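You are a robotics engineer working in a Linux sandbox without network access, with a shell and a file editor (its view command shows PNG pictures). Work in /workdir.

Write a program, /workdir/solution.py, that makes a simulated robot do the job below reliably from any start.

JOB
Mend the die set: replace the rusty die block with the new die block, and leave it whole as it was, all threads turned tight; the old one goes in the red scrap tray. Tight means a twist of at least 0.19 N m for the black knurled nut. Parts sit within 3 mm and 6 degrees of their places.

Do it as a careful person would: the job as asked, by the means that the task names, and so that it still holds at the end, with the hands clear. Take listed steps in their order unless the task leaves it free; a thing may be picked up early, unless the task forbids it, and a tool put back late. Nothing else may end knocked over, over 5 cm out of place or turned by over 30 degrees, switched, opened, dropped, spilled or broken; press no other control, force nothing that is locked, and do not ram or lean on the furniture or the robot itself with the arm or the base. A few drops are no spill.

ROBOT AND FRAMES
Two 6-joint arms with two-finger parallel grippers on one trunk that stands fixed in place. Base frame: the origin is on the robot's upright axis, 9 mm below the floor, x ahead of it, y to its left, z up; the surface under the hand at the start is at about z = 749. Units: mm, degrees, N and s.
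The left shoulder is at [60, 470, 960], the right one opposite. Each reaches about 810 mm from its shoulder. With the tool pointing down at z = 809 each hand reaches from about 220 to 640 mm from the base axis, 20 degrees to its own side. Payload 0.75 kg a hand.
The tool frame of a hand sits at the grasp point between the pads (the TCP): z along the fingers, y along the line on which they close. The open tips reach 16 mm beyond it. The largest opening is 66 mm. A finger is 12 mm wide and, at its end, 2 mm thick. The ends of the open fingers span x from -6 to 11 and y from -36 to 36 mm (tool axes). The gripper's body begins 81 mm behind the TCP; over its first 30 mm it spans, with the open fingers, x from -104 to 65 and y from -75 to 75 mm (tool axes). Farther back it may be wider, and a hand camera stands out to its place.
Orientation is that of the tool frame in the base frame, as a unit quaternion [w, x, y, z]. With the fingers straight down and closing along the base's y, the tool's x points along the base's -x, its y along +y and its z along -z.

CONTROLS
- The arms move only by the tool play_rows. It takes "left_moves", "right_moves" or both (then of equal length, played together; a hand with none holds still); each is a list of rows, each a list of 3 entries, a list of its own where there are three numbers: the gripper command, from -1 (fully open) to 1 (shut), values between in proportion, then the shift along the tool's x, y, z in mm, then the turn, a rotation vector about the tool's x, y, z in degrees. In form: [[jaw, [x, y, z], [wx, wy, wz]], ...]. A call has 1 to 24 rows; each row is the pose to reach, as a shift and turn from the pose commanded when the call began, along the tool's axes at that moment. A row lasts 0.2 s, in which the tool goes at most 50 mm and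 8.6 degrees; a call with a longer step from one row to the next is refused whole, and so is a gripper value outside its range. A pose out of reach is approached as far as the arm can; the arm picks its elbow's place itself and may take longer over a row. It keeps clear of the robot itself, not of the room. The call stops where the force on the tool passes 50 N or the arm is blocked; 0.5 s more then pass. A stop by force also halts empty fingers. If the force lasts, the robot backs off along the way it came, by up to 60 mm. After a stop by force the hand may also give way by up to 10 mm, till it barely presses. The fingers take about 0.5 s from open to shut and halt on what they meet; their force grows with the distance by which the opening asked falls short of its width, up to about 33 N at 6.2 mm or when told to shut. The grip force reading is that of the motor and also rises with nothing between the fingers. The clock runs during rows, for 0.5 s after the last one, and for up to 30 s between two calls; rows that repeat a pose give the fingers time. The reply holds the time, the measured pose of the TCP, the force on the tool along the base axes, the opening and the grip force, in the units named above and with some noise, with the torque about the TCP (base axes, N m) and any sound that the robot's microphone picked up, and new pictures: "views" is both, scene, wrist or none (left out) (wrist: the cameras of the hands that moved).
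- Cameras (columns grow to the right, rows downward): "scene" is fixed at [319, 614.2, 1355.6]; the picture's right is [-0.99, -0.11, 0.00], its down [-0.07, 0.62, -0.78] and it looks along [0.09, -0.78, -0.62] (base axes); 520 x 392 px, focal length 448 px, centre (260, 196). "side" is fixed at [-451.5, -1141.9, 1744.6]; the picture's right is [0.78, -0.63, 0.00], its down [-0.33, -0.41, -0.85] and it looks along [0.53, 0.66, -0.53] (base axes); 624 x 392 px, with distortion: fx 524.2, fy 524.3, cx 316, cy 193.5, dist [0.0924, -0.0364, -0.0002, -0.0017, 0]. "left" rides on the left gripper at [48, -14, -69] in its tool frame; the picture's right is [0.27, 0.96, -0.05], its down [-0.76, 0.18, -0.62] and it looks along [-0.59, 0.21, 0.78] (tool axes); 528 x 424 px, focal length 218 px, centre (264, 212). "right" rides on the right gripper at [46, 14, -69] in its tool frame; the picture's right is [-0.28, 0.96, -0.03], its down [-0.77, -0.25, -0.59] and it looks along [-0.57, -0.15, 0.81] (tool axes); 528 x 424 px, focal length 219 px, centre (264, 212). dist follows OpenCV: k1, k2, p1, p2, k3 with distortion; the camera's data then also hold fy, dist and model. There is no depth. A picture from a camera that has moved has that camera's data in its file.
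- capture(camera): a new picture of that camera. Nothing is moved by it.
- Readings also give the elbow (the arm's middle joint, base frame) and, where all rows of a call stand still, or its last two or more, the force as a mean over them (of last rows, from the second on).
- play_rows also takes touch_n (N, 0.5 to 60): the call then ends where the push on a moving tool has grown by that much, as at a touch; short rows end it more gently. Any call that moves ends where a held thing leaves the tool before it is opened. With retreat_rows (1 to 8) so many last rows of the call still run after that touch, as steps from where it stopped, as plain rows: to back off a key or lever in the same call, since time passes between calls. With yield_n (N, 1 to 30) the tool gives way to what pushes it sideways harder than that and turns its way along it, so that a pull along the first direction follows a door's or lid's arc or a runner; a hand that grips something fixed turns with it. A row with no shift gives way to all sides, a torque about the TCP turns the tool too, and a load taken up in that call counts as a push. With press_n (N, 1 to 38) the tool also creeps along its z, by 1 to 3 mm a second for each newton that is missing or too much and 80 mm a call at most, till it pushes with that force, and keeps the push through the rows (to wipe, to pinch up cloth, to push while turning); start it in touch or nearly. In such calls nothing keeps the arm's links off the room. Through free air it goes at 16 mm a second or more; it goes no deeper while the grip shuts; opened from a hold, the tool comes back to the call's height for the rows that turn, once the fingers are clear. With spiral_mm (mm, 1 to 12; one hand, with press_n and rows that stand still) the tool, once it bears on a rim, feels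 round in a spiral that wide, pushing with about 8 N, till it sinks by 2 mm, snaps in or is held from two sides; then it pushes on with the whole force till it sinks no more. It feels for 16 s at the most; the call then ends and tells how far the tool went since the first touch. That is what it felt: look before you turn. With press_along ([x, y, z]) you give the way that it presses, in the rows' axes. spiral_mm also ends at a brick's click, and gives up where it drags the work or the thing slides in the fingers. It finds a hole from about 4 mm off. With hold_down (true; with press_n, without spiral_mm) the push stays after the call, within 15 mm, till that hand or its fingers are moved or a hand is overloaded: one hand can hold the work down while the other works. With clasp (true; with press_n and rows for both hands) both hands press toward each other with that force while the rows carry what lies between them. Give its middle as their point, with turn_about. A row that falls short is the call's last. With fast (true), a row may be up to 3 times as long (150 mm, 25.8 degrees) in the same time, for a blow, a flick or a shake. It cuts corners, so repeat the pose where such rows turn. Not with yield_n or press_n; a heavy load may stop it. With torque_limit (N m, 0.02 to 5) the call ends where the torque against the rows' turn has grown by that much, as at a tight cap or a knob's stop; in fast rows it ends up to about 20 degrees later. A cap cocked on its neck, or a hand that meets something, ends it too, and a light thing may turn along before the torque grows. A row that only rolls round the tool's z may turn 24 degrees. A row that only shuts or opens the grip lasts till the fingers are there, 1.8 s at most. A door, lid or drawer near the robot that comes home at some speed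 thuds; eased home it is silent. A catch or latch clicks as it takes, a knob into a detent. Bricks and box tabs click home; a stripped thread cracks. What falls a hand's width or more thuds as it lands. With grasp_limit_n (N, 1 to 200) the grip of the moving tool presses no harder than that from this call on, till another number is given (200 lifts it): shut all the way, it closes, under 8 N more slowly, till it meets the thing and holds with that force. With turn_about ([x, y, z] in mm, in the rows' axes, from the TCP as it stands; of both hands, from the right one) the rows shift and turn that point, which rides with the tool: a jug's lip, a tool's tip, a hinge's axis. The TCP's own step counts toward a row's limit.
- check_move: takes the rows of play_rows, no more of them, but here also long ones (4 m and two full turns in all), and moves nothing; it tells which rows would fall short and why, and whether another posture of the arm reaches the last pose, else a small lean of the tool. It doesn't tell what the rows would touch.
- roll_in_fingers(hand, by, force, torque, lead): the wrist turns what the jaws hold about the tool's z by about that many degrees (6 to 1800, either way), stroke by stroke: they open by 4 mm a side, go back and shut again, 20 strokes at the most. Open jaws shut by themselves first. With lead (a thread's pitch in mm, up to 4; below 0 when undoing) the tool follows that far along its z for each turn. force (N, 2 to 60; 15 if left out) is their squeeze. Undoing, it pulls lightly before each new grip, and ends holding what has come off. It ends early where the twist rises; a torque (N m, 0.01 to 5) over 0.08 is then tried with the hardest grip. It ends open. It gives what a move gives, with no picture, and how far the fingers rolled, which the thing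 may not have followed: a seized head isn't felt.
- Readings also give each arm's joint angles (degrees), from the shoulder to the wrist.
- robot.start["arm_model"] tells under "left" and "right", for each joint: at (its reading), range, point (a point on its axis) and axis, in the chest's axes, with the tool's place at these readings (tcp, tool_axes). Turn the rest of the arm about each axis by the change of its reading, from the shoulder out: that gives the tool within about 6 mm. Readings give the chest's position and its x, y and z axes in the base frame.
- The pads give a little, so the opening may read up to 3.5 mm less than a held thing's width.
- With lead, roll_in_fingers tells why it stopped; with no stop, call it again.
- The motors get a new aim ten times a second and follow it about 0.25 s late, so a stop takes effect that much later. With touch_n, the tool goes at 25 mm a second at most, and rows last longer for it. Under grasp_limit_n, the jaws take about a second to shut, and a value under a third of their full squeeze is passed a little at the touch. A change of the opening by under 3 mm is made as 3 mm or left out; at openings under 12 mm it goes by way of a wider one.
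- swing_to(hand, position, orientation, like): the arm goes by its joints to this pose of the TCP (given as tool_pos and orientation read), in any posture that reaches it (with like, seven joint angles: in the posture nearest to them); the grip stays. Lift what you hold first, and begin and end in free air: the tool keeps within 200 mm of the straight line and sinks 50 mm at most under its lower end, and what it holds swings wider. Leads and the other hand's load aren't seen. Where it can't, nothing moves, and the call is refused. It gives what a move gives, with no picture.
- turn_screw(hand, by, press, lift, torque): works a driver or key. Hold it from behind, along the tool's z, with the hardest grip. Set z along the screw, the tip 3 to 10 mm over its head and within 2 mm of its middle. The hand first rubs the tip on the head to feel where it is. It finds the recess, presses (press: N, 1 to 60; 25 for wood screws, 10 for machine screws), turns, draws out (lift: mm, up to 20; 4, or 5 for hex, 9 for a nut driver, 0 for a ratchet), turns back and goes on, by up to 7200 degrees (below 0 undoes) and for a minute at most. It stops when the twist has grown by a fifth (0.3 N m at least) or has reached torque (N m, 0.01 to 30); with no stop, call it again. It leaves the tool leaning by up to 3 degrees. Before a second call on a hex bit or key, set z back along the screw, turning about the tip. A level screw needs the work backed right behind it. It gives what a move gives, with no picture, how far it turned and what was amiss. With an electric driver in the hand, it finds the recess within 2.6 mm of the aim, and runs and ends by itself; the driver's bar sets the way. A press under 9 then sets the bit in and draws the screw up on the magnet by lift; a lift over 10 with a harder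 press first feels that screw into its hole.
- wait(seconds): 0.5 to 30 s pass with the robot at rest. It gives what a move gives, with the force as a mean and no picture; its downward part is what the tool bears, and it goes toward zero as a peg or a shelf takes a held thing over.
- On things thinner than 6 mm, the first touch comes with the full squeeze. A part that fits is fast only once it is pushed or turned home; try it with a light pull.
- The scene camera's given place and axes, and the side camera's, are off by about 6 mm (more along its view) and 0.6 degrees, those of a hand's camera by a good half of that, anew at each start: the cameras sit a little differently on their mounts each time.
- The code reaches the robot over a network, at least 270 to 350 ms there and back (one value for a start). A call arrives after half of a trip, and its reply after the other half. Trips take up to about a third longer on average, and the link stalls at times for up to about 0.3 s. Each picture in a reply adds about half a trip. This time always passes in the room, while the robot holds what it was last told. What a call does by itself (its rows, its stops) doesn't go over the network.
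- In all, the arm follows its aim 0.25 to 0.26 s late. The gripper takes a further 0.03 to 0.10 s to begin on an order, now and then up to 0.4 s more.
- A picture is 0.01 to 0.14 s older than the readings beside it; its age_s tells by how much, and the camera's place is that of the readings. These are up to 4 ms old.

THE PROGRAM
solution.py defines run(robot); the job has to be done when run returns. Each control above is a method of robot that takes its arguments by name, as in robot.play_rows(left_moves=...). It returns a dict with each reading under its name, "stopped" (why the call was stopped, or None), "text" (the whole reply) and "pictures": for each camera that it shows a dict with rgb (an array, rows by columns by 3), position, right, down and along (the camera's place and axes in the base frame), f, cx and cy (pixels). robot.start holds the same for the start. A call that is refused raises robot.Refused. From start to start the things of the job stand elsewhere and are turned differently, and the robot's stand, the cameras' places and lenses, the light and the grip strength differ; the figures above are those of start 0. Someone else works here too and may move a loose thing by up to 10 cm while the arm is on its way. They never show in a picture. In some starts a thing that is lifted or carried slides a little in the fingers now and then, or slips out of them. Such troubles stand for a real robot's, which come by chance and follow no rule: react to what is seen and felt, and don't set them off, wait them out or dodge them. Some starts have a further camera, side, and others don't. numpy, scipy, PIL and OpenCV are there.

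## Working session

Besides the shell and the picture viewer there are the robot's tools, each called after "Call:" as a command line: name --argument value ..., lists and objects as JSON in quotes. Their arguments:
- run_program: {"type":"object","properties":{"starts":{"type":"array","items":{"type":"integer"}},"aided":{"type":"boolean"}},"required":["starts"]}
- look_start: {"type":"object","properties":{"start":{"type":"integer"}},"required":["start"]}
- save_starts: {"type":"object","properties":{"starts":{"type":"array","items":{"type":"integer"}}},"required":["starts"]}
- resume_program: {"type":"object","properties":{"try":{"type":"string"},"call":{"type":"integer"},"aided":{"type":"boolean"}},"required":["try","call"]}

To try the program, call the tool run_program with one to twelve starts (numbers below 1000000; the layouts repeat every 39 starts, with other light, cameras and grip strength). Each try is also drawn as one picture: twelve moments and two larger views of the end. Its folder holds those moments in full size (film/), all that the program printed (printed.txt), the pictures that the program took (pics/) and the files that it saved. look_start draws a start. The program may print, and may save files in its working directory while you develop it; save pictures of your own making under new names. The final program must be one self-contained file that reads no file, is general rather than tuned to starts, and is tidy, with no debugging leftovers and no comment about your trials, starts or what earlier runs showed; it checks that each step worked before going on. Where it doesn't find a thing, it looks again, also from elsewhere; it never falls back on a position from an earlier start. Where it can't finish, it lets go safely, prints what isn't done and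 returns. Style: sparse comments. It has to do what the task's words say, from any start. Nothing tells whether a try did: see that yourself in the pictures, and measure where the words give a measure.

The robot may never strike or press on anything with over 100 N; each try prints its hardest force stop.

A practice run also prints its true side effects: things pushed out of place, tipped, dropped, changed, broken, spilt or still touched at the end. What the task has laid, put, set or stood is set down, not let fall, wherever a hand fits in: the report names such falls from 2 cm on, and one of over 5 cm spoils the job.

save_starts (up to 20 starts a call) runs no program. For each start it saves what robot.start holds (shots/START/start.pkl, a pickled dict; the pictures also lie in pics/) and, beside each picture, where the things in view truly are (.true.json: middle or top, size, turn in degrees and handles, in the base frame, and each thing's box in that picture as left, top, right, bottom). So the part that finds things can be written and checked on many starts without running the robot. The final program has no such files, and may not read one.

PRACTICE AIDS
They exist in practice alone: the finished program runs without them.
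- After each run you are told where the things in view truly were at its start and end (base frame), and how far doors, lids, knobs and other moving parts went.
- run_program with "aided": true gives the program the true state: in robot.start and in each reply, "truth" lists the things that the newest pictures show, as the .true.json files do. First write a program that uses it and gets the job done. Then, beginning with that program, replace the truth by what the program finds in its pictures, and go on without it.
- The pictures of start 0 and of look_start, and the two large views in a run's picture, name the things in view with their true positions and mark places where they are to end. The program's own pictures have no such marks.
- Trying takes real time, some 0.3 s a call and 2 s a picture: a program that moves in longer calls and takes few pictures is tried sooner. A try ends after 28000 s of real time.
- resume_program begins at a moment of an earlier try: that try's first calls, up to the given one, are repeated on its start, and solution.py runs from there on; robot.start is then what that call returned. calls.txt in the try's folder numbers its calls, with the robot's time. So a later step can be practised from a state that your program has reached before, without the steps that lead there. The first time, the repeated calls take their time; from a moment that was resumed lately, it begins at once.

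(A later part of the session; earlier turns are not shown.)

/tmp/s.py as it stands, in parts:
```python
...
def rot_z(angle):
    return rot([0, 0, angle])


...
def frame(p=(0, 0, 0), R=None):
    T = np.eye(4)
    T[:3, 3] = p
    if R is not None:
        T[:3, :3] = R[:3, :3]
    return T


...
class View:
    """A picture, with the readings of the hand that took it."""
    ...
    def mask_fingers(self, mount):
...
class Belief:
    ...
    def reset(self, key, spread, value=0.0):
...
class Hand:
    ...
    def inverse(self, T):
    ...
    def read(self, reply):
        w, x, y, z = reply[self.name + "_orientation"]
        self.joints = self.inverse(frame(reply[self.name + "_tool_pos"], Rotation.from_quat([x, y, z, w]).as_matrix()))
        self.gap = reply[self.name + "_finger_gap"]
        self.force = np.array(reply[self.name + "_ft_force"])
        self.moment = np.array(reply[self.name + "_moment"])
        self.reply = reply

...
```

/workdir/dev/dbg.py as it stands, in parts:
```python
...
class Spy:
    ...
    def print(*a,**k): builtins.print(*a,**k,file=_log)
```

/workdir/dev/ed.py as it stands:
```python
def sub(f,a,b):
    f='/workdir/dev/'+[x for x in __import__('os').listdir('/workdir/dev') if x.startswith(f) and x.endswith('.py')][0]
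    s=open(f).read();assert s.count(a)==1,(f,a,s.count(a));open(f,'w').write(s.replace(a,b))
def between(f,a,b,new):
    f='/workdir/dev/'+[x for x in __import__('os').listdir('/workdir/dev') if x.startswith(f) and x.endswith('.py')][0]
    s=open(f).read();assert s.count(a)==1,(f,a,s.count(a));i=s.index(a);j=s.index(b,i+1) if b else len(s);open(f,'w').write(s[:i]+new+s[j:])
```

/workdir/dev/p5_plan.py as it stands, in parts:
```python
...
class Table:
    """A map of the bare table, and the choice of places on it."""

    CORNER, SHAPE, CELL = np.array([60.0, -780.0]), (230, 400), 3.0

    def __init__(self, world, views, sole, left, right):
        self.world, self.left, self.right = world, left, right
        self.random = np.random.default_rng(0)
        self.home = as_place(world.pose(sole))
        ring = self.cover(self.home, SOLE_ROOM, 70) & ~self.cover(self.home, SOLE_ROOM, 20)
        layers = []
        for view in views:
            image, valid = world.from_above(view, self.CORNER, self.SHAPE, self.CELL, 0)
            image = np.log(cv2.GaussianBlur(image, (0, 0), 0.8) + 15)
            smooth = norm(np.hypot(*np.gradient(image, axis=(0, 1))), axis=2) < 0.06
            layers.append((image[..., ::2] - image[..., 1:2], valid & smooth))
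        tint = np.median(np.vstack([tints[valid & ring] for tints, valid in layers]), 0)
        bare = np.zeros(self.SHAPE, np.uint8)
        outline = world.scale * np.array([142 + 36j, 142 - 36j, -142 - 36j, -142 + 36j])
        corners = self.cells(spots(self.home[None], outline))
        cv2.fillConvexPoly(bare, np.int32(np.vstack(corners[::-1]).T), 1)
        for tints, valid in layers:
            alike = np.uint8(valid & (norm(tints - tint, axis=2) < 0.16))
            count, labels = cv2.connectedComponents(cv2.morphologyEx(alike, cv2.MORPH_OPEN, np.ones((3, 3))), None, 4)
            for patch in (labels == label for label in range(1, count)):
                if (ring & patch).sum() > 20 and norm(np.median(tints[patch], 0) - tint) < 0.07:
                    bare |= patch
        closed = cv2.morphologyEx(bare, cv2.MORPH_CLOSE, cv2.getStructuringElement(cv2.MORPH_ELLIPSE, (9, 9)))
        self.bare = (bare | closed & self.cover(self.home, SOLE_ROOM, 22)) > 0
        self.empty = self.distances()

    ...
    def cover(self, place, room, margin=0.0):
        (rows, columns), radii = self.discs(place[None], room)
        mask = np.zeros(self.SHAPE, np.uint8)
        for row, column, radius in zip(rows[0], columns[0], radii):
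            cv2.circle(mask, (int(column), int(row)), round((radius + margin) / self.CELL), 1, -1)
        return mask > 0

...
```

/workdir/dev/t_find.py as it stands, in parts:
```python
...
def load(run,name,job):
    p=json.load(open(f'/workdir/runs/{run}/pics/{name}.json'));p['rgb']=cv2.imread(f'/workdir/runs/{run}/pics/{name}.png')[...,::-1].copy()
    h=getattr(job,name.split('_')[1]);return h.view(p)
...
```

View /tmp/m.png

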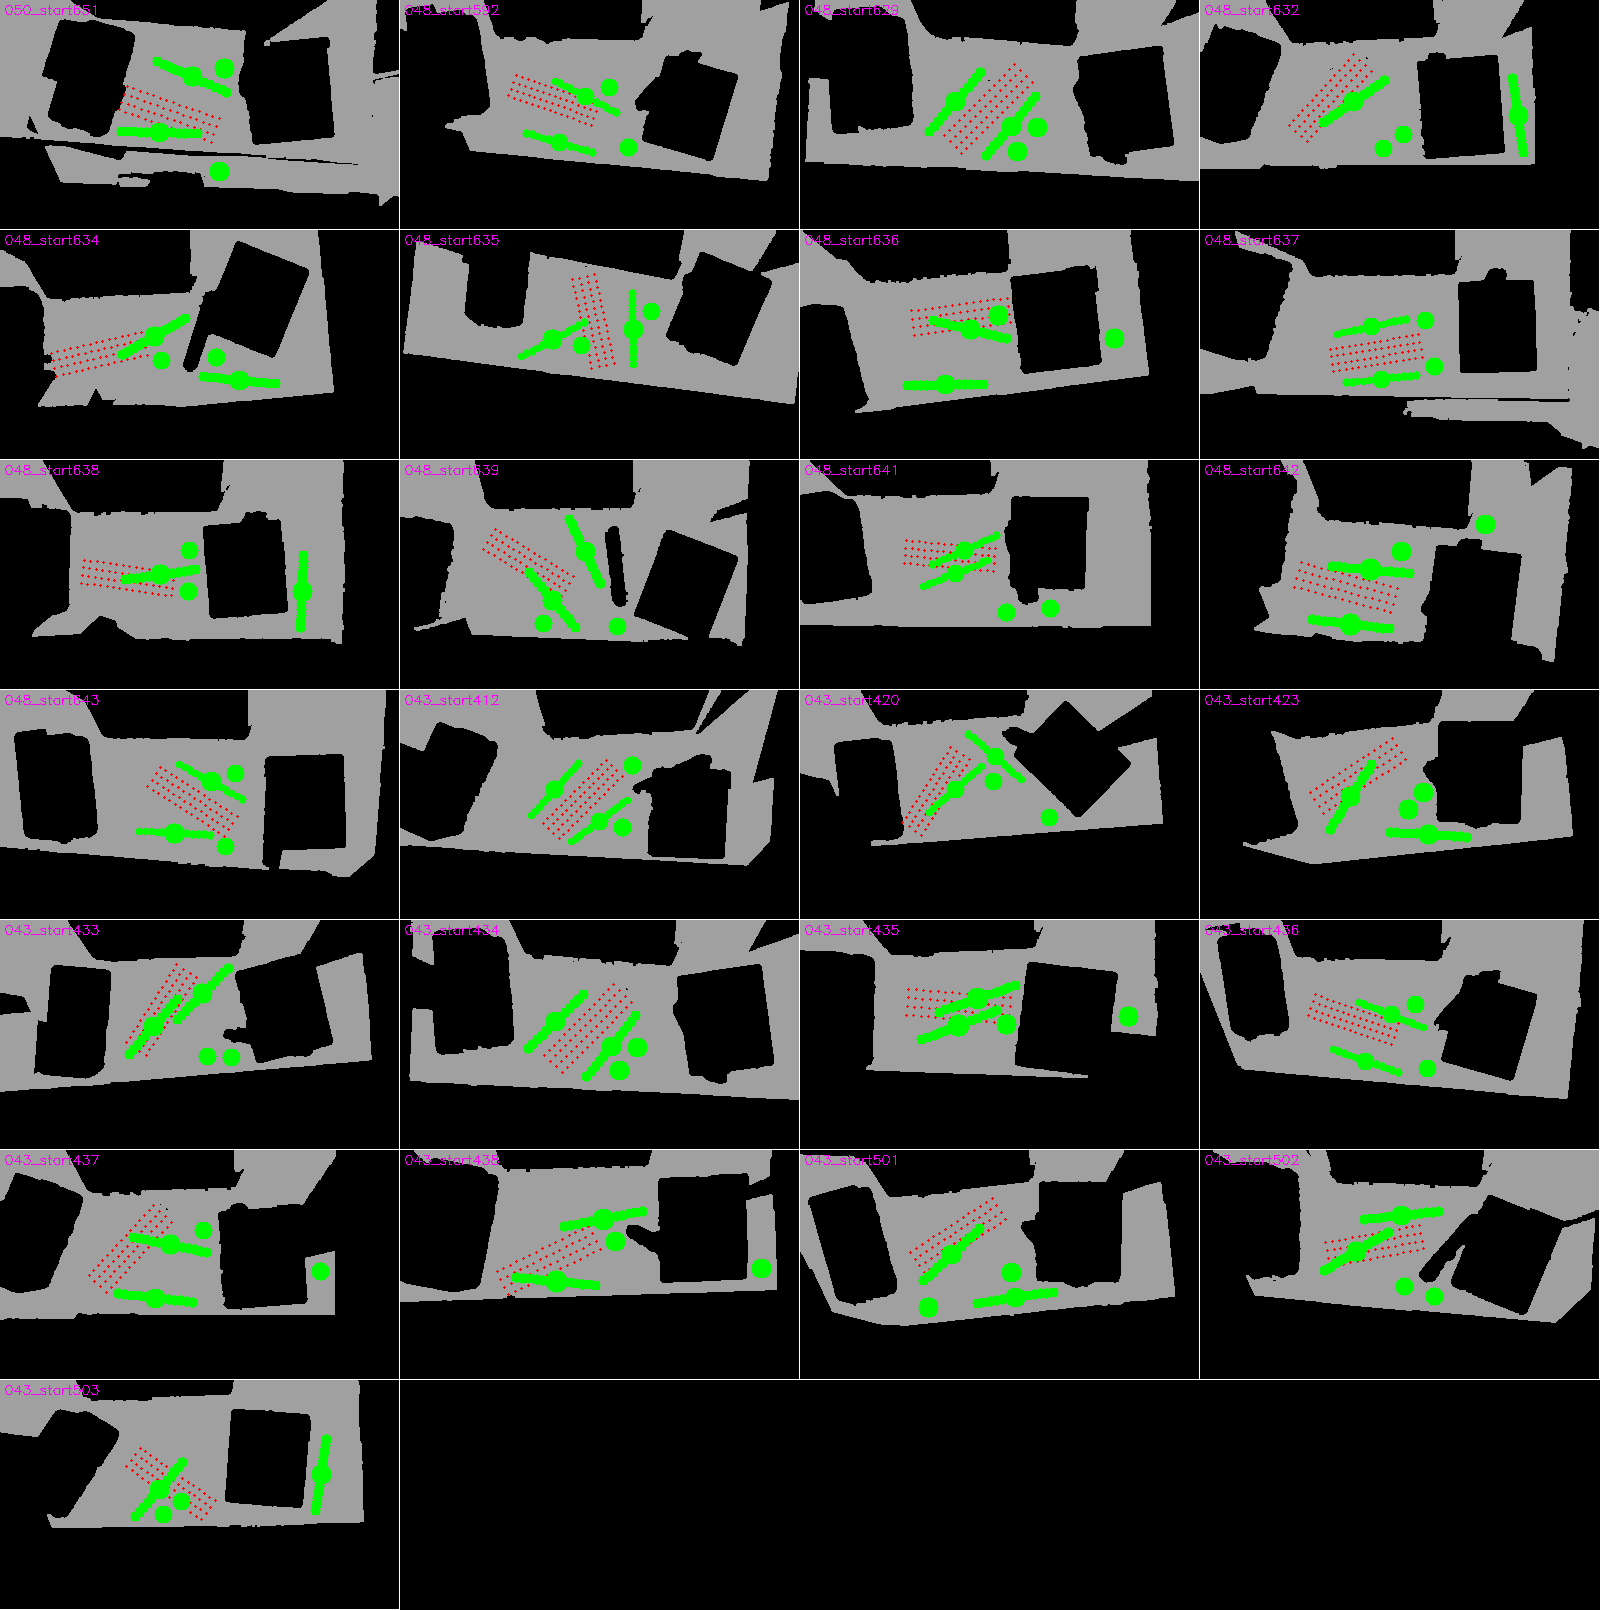

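View /tmp/m2.png

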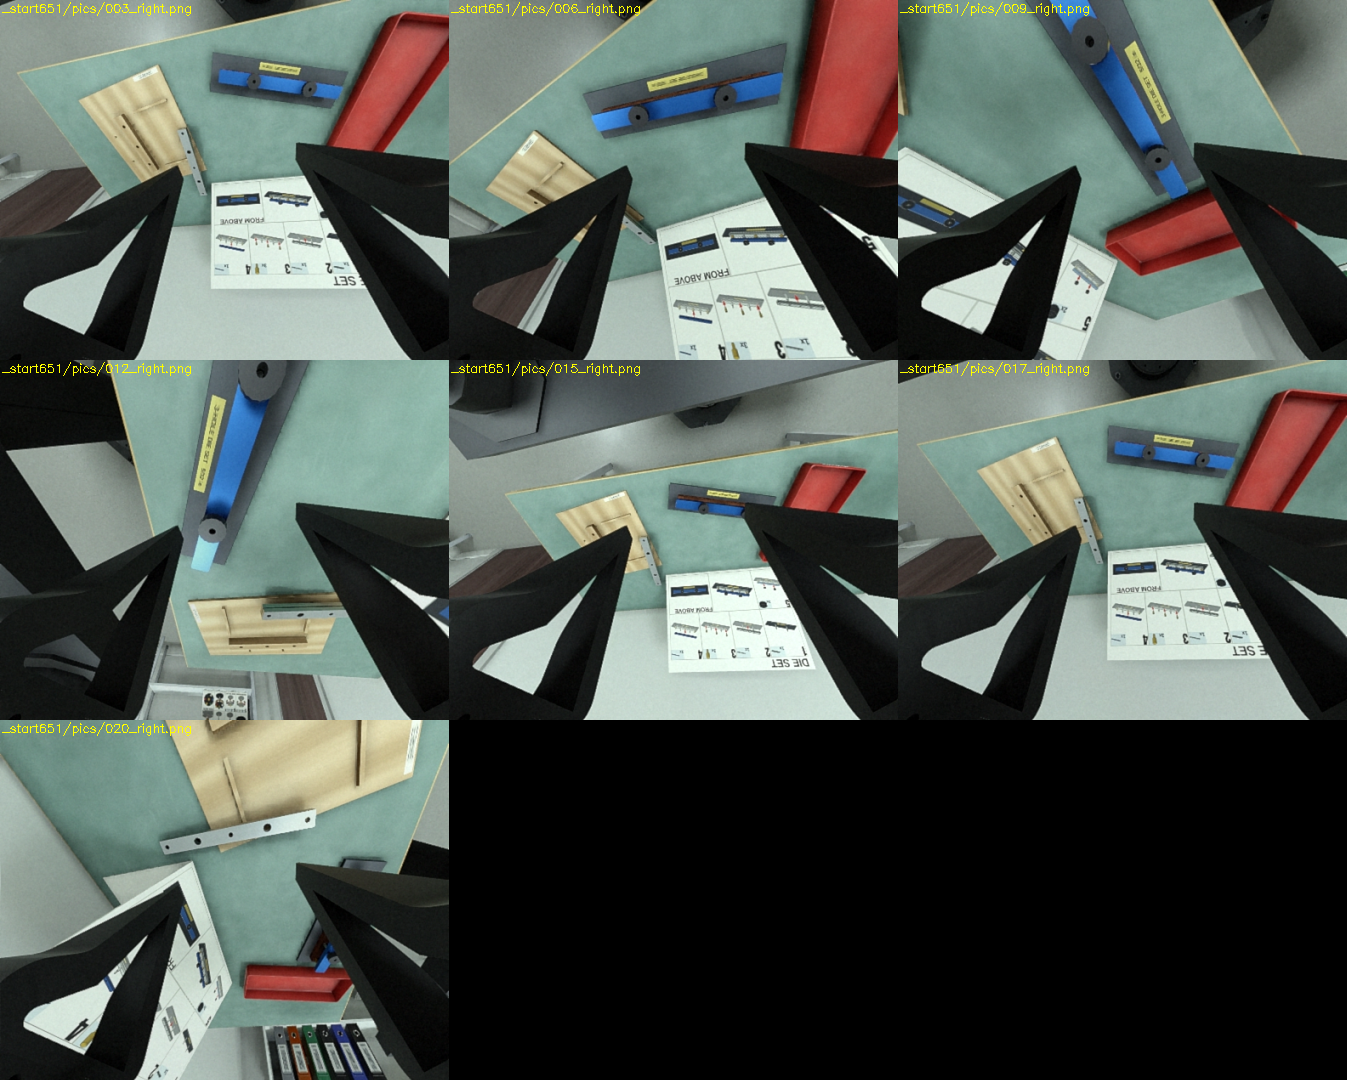

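```bash
cd /workdir && cat runs/050_start651/pics/003_right.json; echo; sed -n '/^class View/,/^class [A-UW-Z]/p' dev/p3_vision.py | head -90; ls -d runs/*/ck_survey.pkl | cut -d/ -f2 | cut -d_ -f1 | uniq -c | tr '\n' ' '; echo; for p in nut retainer rusty; do cat runs/04[1-8]_*/log.txt runs/03[5-9]_*/log.txt | grep "^set $p" | tr -d '[]' | python -c "
import sys,numpy as np
z=[float([w for w in l.split() if w[0] in '-0123456789'][2]) for l in sys.stdin]
print('$p',len(z),np.percentile(z,[0,1,5,25,50,75,95,99,100]).round(1))"; done; nproc
```

```text
{"position": [338.8, -168.0, 1187.7], "right": [0.2206, 0.9745, -0.0414], "down": [0.8148, -0.1608, 0.557], "along": [0.5362, -0.1566, -0.8295], "f": 192.1, "cx": 264.0, "cy": 212.0, "age_s": 0.022}
class View:
    """A picture, with the readings of the hand that took it."""

    def __init__(self, picture, hand):
        self.rgb = picture["rgb"]
        self.image = cv2.GaussianBlur(np.float32(self.rgb / hand.cast), (0, 0), 0.7)
        self.f = picture["f"]
        self.centre = np.array([picture["cx"], picture["cy"]]) - 0.5
        self.given = frame(picture["position"], np.array([picture[a] for a in ("right", "down", "along")]).T)
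        self.hand, self.joints, self.gap = hand, hand.joints, hand.gap
        self.covered = np.zeros(self.rgb.shape[:2], np.uint8)

    def pixels(self, points):
        return points[..., :2] / np.maximum(points[..., 2:], 3.0) * self.f + self.centre

    def rays(self, pixels):
        return np.c_[(pixels - self.centre) / self.f, np.ones(len(pixels))]

    def mask_fingers(self, mount):
        self.covered[:] = 0
        for side in (-1, 1):
            for hull in FINGER_HULLS:
                corners = (np.array(hull) + [0, self.gap / 2, 0]) * [1, side, 1]
                outline = cv2.convexHull(self.pixels(apply(inv(mount), corners)).round().astype(np.int32))
                cv2.fillConvexPoly(self.covered, outline, 1)
        self.covered = cv2.dilate(self.covered, np.ones((5, 5), np.uint8))

    def cast(self):
        """The camera's colour cast, from the slightly warm grey of the fingers."""
        colours = self.image[cv2.erode(self.covered, np.ones((25, 25))) > 0]
        colours = colours[colours.sum(1) > np.median(colours.sum(1))]
        return np.median(colours / colours[:, 1:2], 0) * [1, 1, 1.1]

    def shows(self, pixels):
        height, width = self.covered.shape
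        ok = ((pixels > 3) & (pixels < [width - 4, height - 4])).all(1)
        at = pixels[ok].round().astype(int)
        ok[ok] = self.covered[at[:, 1], at[:, 0]] == 0
        return ok

    def outward(self, T, points, tangents, within):
        """Pixels of outline points and the outline's outward normals there."""
        at = self.pixels(apply(T, points))
        along = unit(self.pixels(apply(T, points + 0.01 * tangents)) - at)
        normals = np.c_[-along[:, 1], along[:, 0]]
        inward = self.pixels(apply(T, points + 0.01 * (within - points))) - at
        return at, normals * -np.sign((normals * inward).sum(1))[:, None]

    def steps(self, at, normals, tones, reach, ceiling=None):
        """Offset along each normal at which one of the tones falls most sharply, and by how much."""
        reach = np.broadcast_to(reach, len(at))[:, None]
        offsets = np.arange(-np.ceil(reach.max()) - 1, np.ceil(reach.max()) + 1.01, 0.5)
        along = np.c_[-normals[:, 1], normals[:, 0]]
        profile = 0
        for side in (-1, 0, 1):
            grid = ((at + side * along)[:, None] + offsets[:, None] * normals[:, None]).astype(np.float32)
            profile = profile + cv2.remap(self.image, grid, None, cv2.INTER_LINEAR,
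                                          borderMode=cv2.BORDER_REPLICATE) @ tones / 3
        if ceiling:
            profile = np.maximum(profile, -ceiling)
        hidden = cv2.remap(self.covered, grid, None, cv2.INTER_NEAREST)[:, 1:-1]
        fall, offsets = (profile[:, :-2] - profile[:, 2:]).max(2), offsets[1:-1]
        peak = np.zeros(fall.shape, bool)
        peak[:, 1:-1] = (fall[:, 1:-1] >= fall[:, :-2]) & (fall[:, 1:-1] > fall[:, 2:])
        merit = fall * (1 - 0.5 * (offsets / reach) ** 2) * (peak & (abs(offsets) <= reach) & (hidden == 0))
        rows, best = np.arange(len(at)), merit[:, 1:-1].argmax(1) + 1
        a, b, c = fall[rows, best - 1], fall[rows, best], fall[rows, best + 1]
        fine = 0.25 * np.clip((c - a) / np.maximum(2 * b - a - c, 1e-3), -1, 1)
        return offsets[best] + fine, b * (merit[rows, best] > 0)


class Belief:
      1 011       6 017       2 022       6 023      10 024      12 027      12 028       4 029       4 030      12 031      12 033      12 035       6 038      12 041      12 042      12 043       3 045      12 048       1 050 
nut 138 [0.9 1.2 1.7 2.3 2.8 3.2 4.  5.4 6.2]
retainer 69 [-0.2 -0.2  0.7  1.4  1.9  2.4  3.2  4.5  4.8]
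rusty 136 [0.5 0.5 0.8 1.4 1.8 2.2 2.8 3.6 3.8]
2
```

```bash
cd /workdir && mkdir -p /tmp/maps && cat > /tmp/mk.py <<'E'
import sys,glob,json,os;sys.path.insert(0,'/workdir/dev')
import dbg,pickle,numpy as np,cv2
for d in sorted(glob.glob('runs/0[2-5]*')):
    if not os.path.exists(d+'/ck_survey.pkl'): continue
    try:
        job,_=pickle.load(open(d+'/ck_survey.pkl','rb'));t=job.table;w=job.world;h=job.right
        layers=[]
        fs=sorted(glob.glob(d+'/pics/*right.png'))[1:8]
        w.belief.reset(h.errors[1],dbg.SLACK)
        for f in fs:
            p=json.load(open(f[:-3]+'json'));p['rgb']=cv2.imread(f)[...,::-1]
            v=dbg.View(p,h);v.joints=h.inverse(v.given@np.linalg.inv(h.given_mount));v.gap=66;v.mask_fingers(h.mount)
            im,ok=w.from_above(v,t.CORNER,t.SHAPE,t.CELL,0);layers.append((im.astype(np.float16),ok))
        pickle.dump((layers,t.home,w.scale,t.bare),open('/tmp/maps/'+d.split('/')[1]+'.pkl','wb'))
    except Exception as e: print(d,repr(e)[:80])
E
python /tmp/mk.py 2>&1 | tail -8; ls /tmp/maps | wc -l
cat > /tmp/ev.py <<'E'
import sys,glob;sys.path.insert(0,'/workdir/dev')
import dbg,pickle,numpy as np,cv2
class W:
    def __init__(s,home,k): s.home,s.scale=home,k
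    def pose(s,_): return dbg.frame([*s.home[:2],0],dbg.rot_z(s.home[2]))
    def from_above(s,v,*a): return v[0].astype(np.float32),v[1]
ims=[]
files=sorted(glob.glob('/tmp/maps/*.pkl'))
for f in files:
    L,home,k,old=pickle.load(open(f,'rb'))
    t=dbg.Table(W(home,k),L,None,None,None)
    st=np.array([np.where(ok[...,None],im.astype(np.float32),np.nan) for im,ok in L[::-1] ])
    import warnings;warnings.simplefilter('ignore')
    im=np.nan_to_num(np.nanmedian(st,0)).clip(0,255).astype(np.uint8)[...,::-1].copy()
    b=np.uint8(t.bare);im[(b-cv2.erode(b,np.ones((5,5))))>0]=(0,255,255)
    im=cv2.resize(np.ascontiguousarray(im[::-1,::-1]),None,fx=.5,fy=.5,interpolation=cv2.INTER_AREA);cv2.putText(im,f.split('/')[-1][:-4].replace('start',''),(2,111),0,.4,(255,0,255),1);ims.append(im)
n=9
while len(ims)%n: ims.append(ims[0]*0)
cv2.imwrite('/tmp/m.png',np.vstack([np.hstack(ims[i:i+n]) for i in range(0,len(ims),n)]))
E
python /tmp/ev.py
```

```text
144
```

View /tmp/m.png

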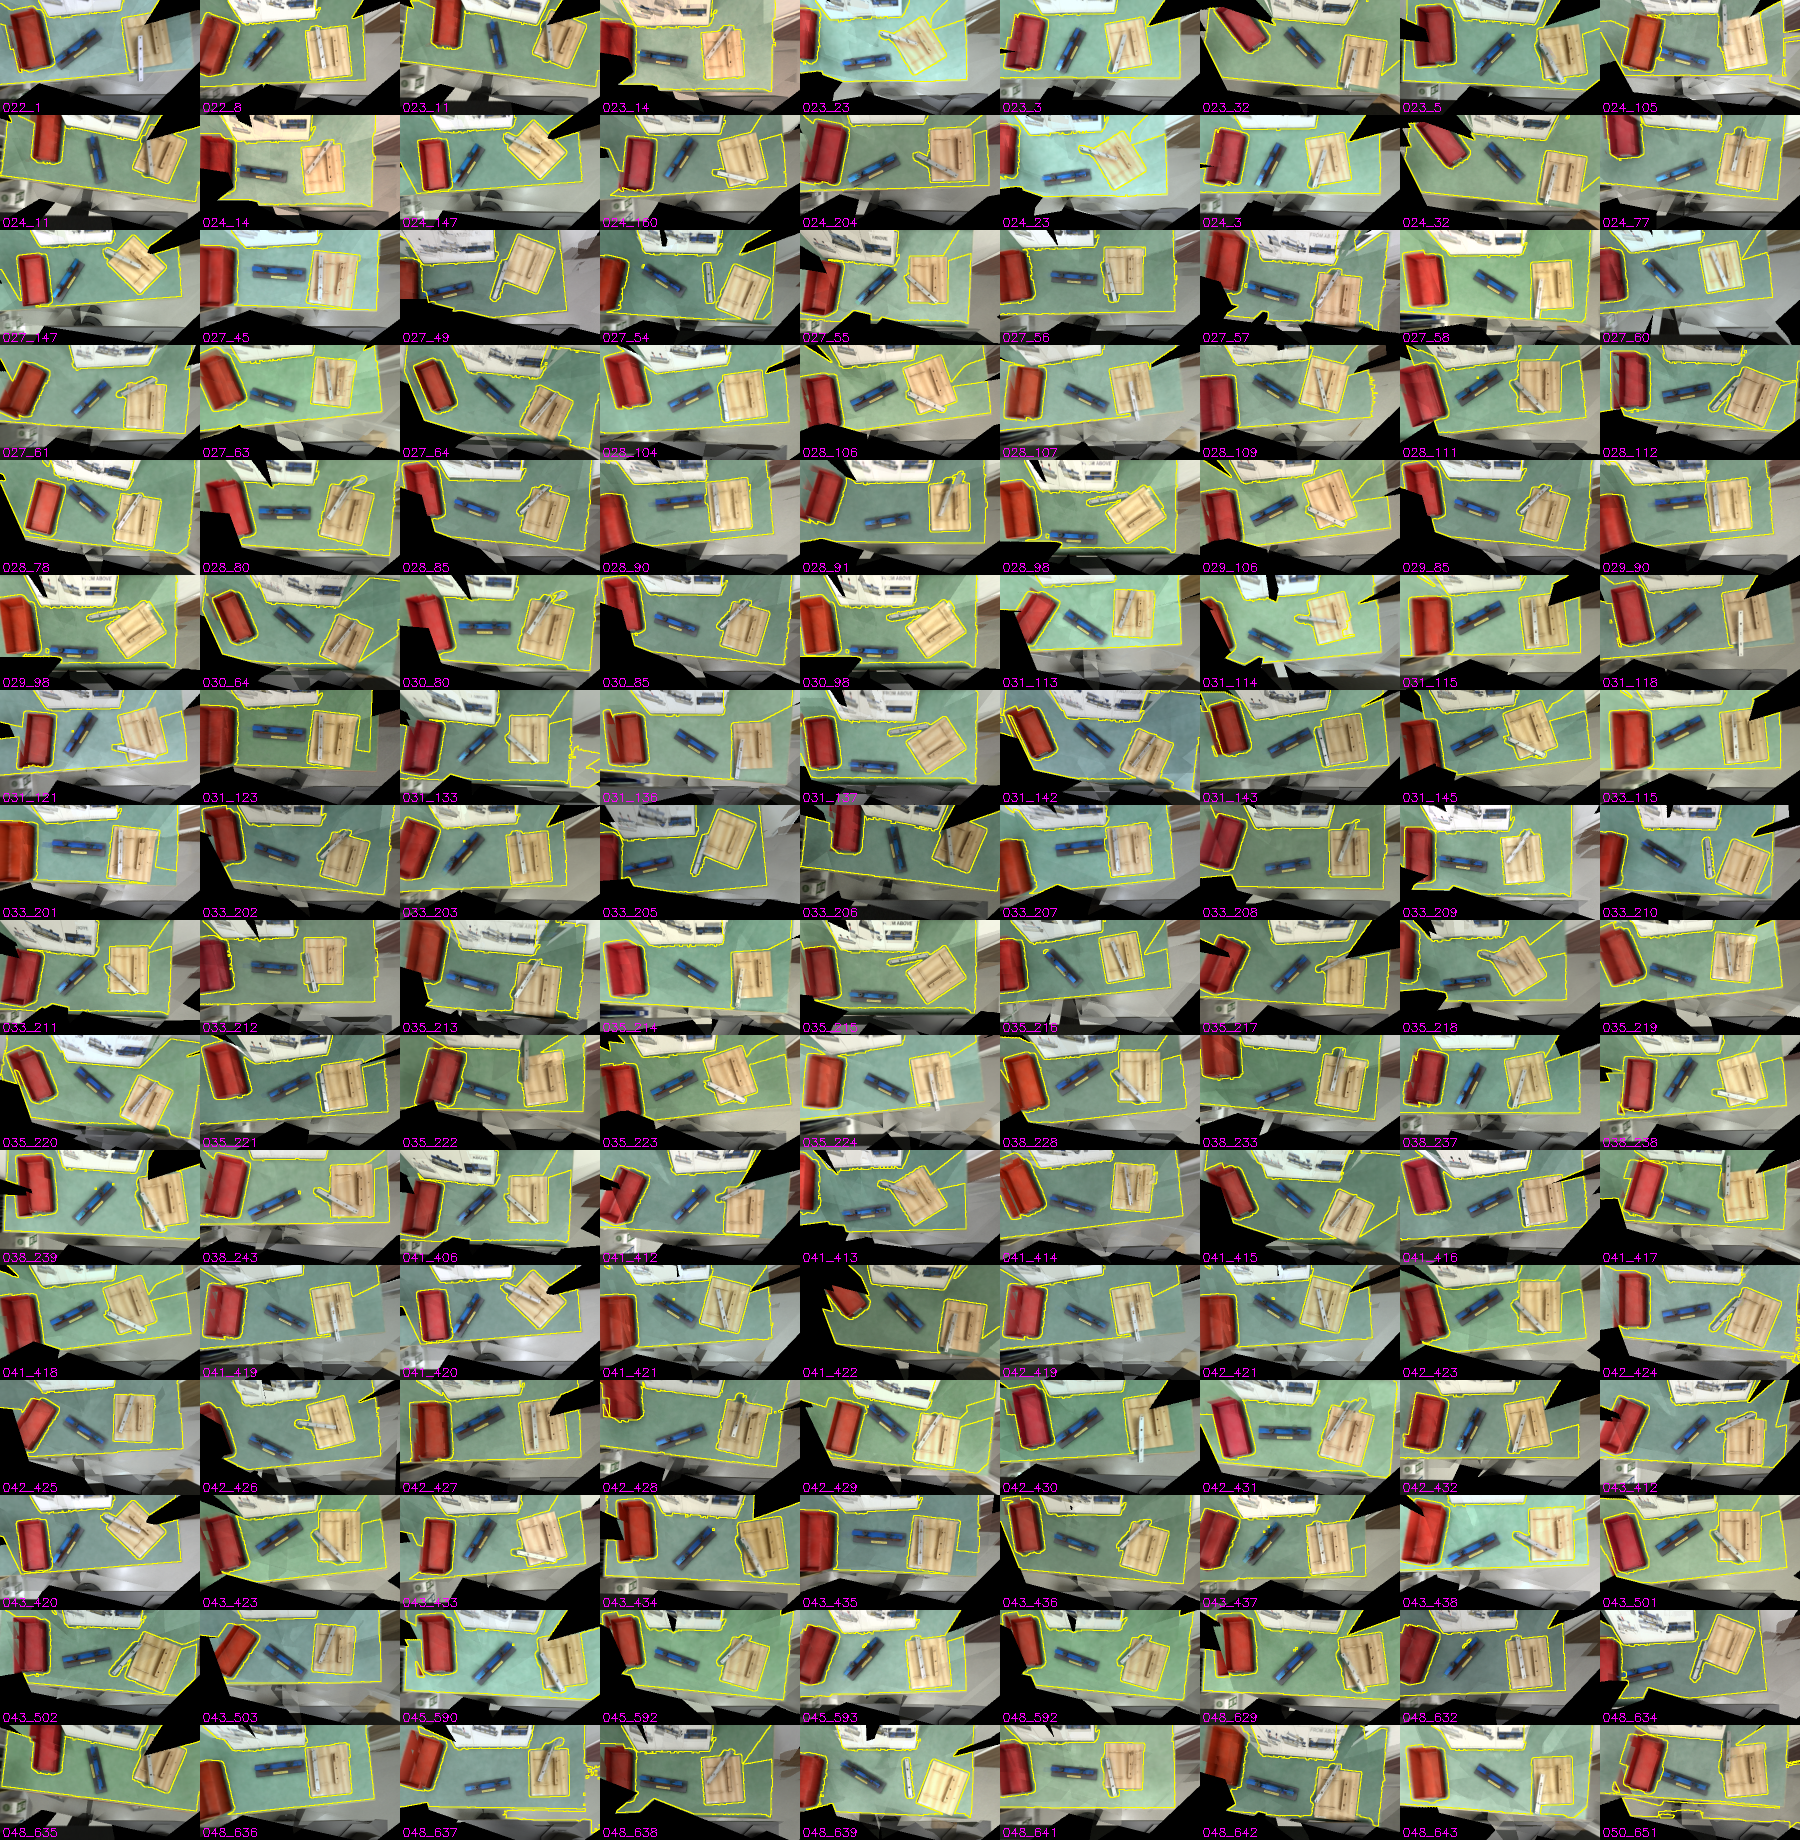

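```bash
cd /workdir && cat > /tmp/st.py <<'E'
import sys,glob;sys.path.insert(0,'/workdir/dev')
import dbg,pickle,numpy as np,cv2
from numpy.linalg import norm
exec(open('/tmp/ev.py').read().split('ims=[]')[0])
rows=[]
for f in sorted(glob.glob('/tmp/maps/*.pkl')):
    L,home,k,old=pickle.load(open(f,'rb'))
    t=dbg.Table(W(home,k),L,None,None,None)
    ring=t.cover(home,dbg.SOLE_ROOM,70)&~t.cover(home,dbg.SOLE_ROOM,20)
    lay=[]
    for im,ok in L:
        im=np.log(cv2.GaussianBlur(im.astype(np.float32),(0,0),.8)+15);sm=norm(np.hypot(*np.gradient(im,axis=(0,1))),axis=2)<.06
        lay.append((im[...,::2]-im[...,1:2],ok&sm,im[...,1]))
    tint=np.median(np.vstack([a[v&ring] for a,v,_ in lay]),0)
    X,Y=np.indices(t.SHAPE)*3+t.CORNER[:,None,None]
    inner=(t.empty>12)&(X>340)&(X<620)&(Y>-560)&(Y<100)
    floor=(X<200)&(X>130)
    A=np.vstack([a[v&inner] for a,v,_ in lay])-tint;B=np.vstack([a[v&floor&(g>4.3)] for a,v,g in lay])-tint
    A=A[norm(A,axis=1)<.2]
    rows.append((f[10:-4],tint,np.percentile(A[:,0],[1,50,95,99]),np.percentile(B[:,0],[2,10,50]) if len(B)>50 else np.full(3,np.nan)))
rows.sort(key=lambda r:np.nan_to_num(r[3][1],nan=9))
for r in rows[:14]+rows[70:73]+rows[-12:-8]: print(*r)
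print(np.percentile([r[2] for r in rows],[0,50,90,100],axis=0))
E
python /tmp/st.py
```

```text
035_start220 [-0.21 -0.16] [-0.04 -0.01  0.01  0.02] [-0.    0.    0.19]
035_start213 [-0.21 -0.14] [-0.04 -0.01  0.01  0.02] [0.   0.01 0.19]
028_start80 [-0.19 -0.19] [-0.04 -0.    0.01  0.02] [0.01 0.02 0.17]
030_start80 [-0.19 -0.19] [-0.04 -0.    0.01  0.02] [0.01 0.02 0.17]
042_start431 [-0.21 -0.18] [-0.04 -0.01  0.01  0.02] [0.01 0.02 0.2 ]
027_start64 [-0.22 -0.12] [-0.05 -0.01  0.02  0.03] [-0.01  0.02  0.21]
041_start415 [-0.23 -0.13] [-0.03 -0.01  0.01  0.02] [0.01 0.02 0.2 ]
031_start142 [-0.19  0.01] [-0.03 -0.01  0.02  0.16] [0.01 0.03 0.18]
027_start57 [-0.17 -0.1 ] [-0.04 -0.01  0.01  0.02] [0.02 0.03 0.18]
030_start64 [-0.22 -0.12] [-0.05 -0.01  0.02  0.03] [-0.01  0.03  0.21]
048_start642 [-0.22 -0.12] [-0.05 -0.01  0.01  0.02] [0.01 0.03 0.21]
028_start78 [-0.21 -0.15] [-0.04 -0.    0.02  0.02] [0.01 0.08 0.2 ]
033_start211 [-0.19 -0.15] [-0.05 -0.    0.01  0.02] [0.01 0.1  0.19]
024_start32 [-0.16 -0.18] [-0.04 -0.    0.01  0.02] [0.   0.12 0.17]
035_start215 [-0.19 -0.19] [-0.05 -0.    0.01  0.02] [0.15 0.18 0.18]
029_start90 [-0.19 -0.13] [-0.05  0.01  0.02  0.08] [0.17 0.18 0.19]
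030_start98 [-0.19 -0.18] [-0.04 -0.    0.01  0.02] [0.14 0.18 0.19]
041_start413 [-0.23 -0.08] [-0.05 -0.    0.02  0.03] [0.22 0.22 0.23]
048_start592 [-0.26 -0.22] [-0.05 -0.    0.02  0.03] [0.22 0.22 0.23]
045_start592 [-0.26 -0.22] [-0.05 -0.    0.02  0.03] [0.22 0.22 0.23]
033_start210 [-0.23 -0.05] [-0.05 -0.    0.02  0.03] [0.21 0.22 0.23]
[[-0.06 -0.01  0.01  0.01]
 [-0.04 -0.    0.02  0.03]
 [-0.03  0.    0.03  0.15]
 [-0.02  0.01  0.14  0.17]]
```

```bash
cd /workdir/dev && cat > /tmp/e.py <<'E'
from ed import *
sub('p5',"alike = np.uint8(valid & (norm(tints - tint, axis=2) < 0.16))","alike = np.uint8(valid & (norm((tints - tint) / self.TINT_SPREAD, axis=2) < 1))")
sub('p5',"(230, 400), 3.0\n","(230, 400), 3.0\n    TINT_SPREAD = (0.09, 0.16)  # of red and blue against green; the floor differs mostly in red\n")
E
PYTHONPATH=. python /tmp/e.py; cd ..; cat > /tmp/ev2.py <<'E'
exec(open('/tmp/ev.py').read().split('ims=[]')[0])
ims=[]
for f in sorted(glob.glob('/tmp/maps/*.pkl')):
    L,home,k,old=pickle.load(open(f,'rb'))
    keep=dbg.Table.TINT_SPREAD
    b=dbg.Table(W(home,k),L,None,None,None).bare;dbg.Table.TINT_SPREAD=(.16,.16)
    a=dbg.Table(W(home,k),L,None,None,None).bare;dbg.Table.TINT_SPREAD=keep
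    im=np.dstack([b*130]*3).astype(np.uint8);im[a&~b]=(0,0,255);im[b&~a]=(0,255,0)
    im=cv2.resize(np.ascontiguousarray(im[::-1,::-1]),None,fx=.4,fy=.4,interpolation=cv2.INTER_AREA);cv2.putText(im,f.split('start')[-1][:-4],(2,89),0,.4,(255,0,255),1);ims.append(im)
n=10
while len(ims)%n: ims.append(ims[0]*0)
cv2.imwrite('/tmp/m.png',np.vstack([np.hstack(ims[i:i+n]) for i in range(0,len(ims),n)]))
E
python /tmp/ev2.py
```

```text
(no output)
```

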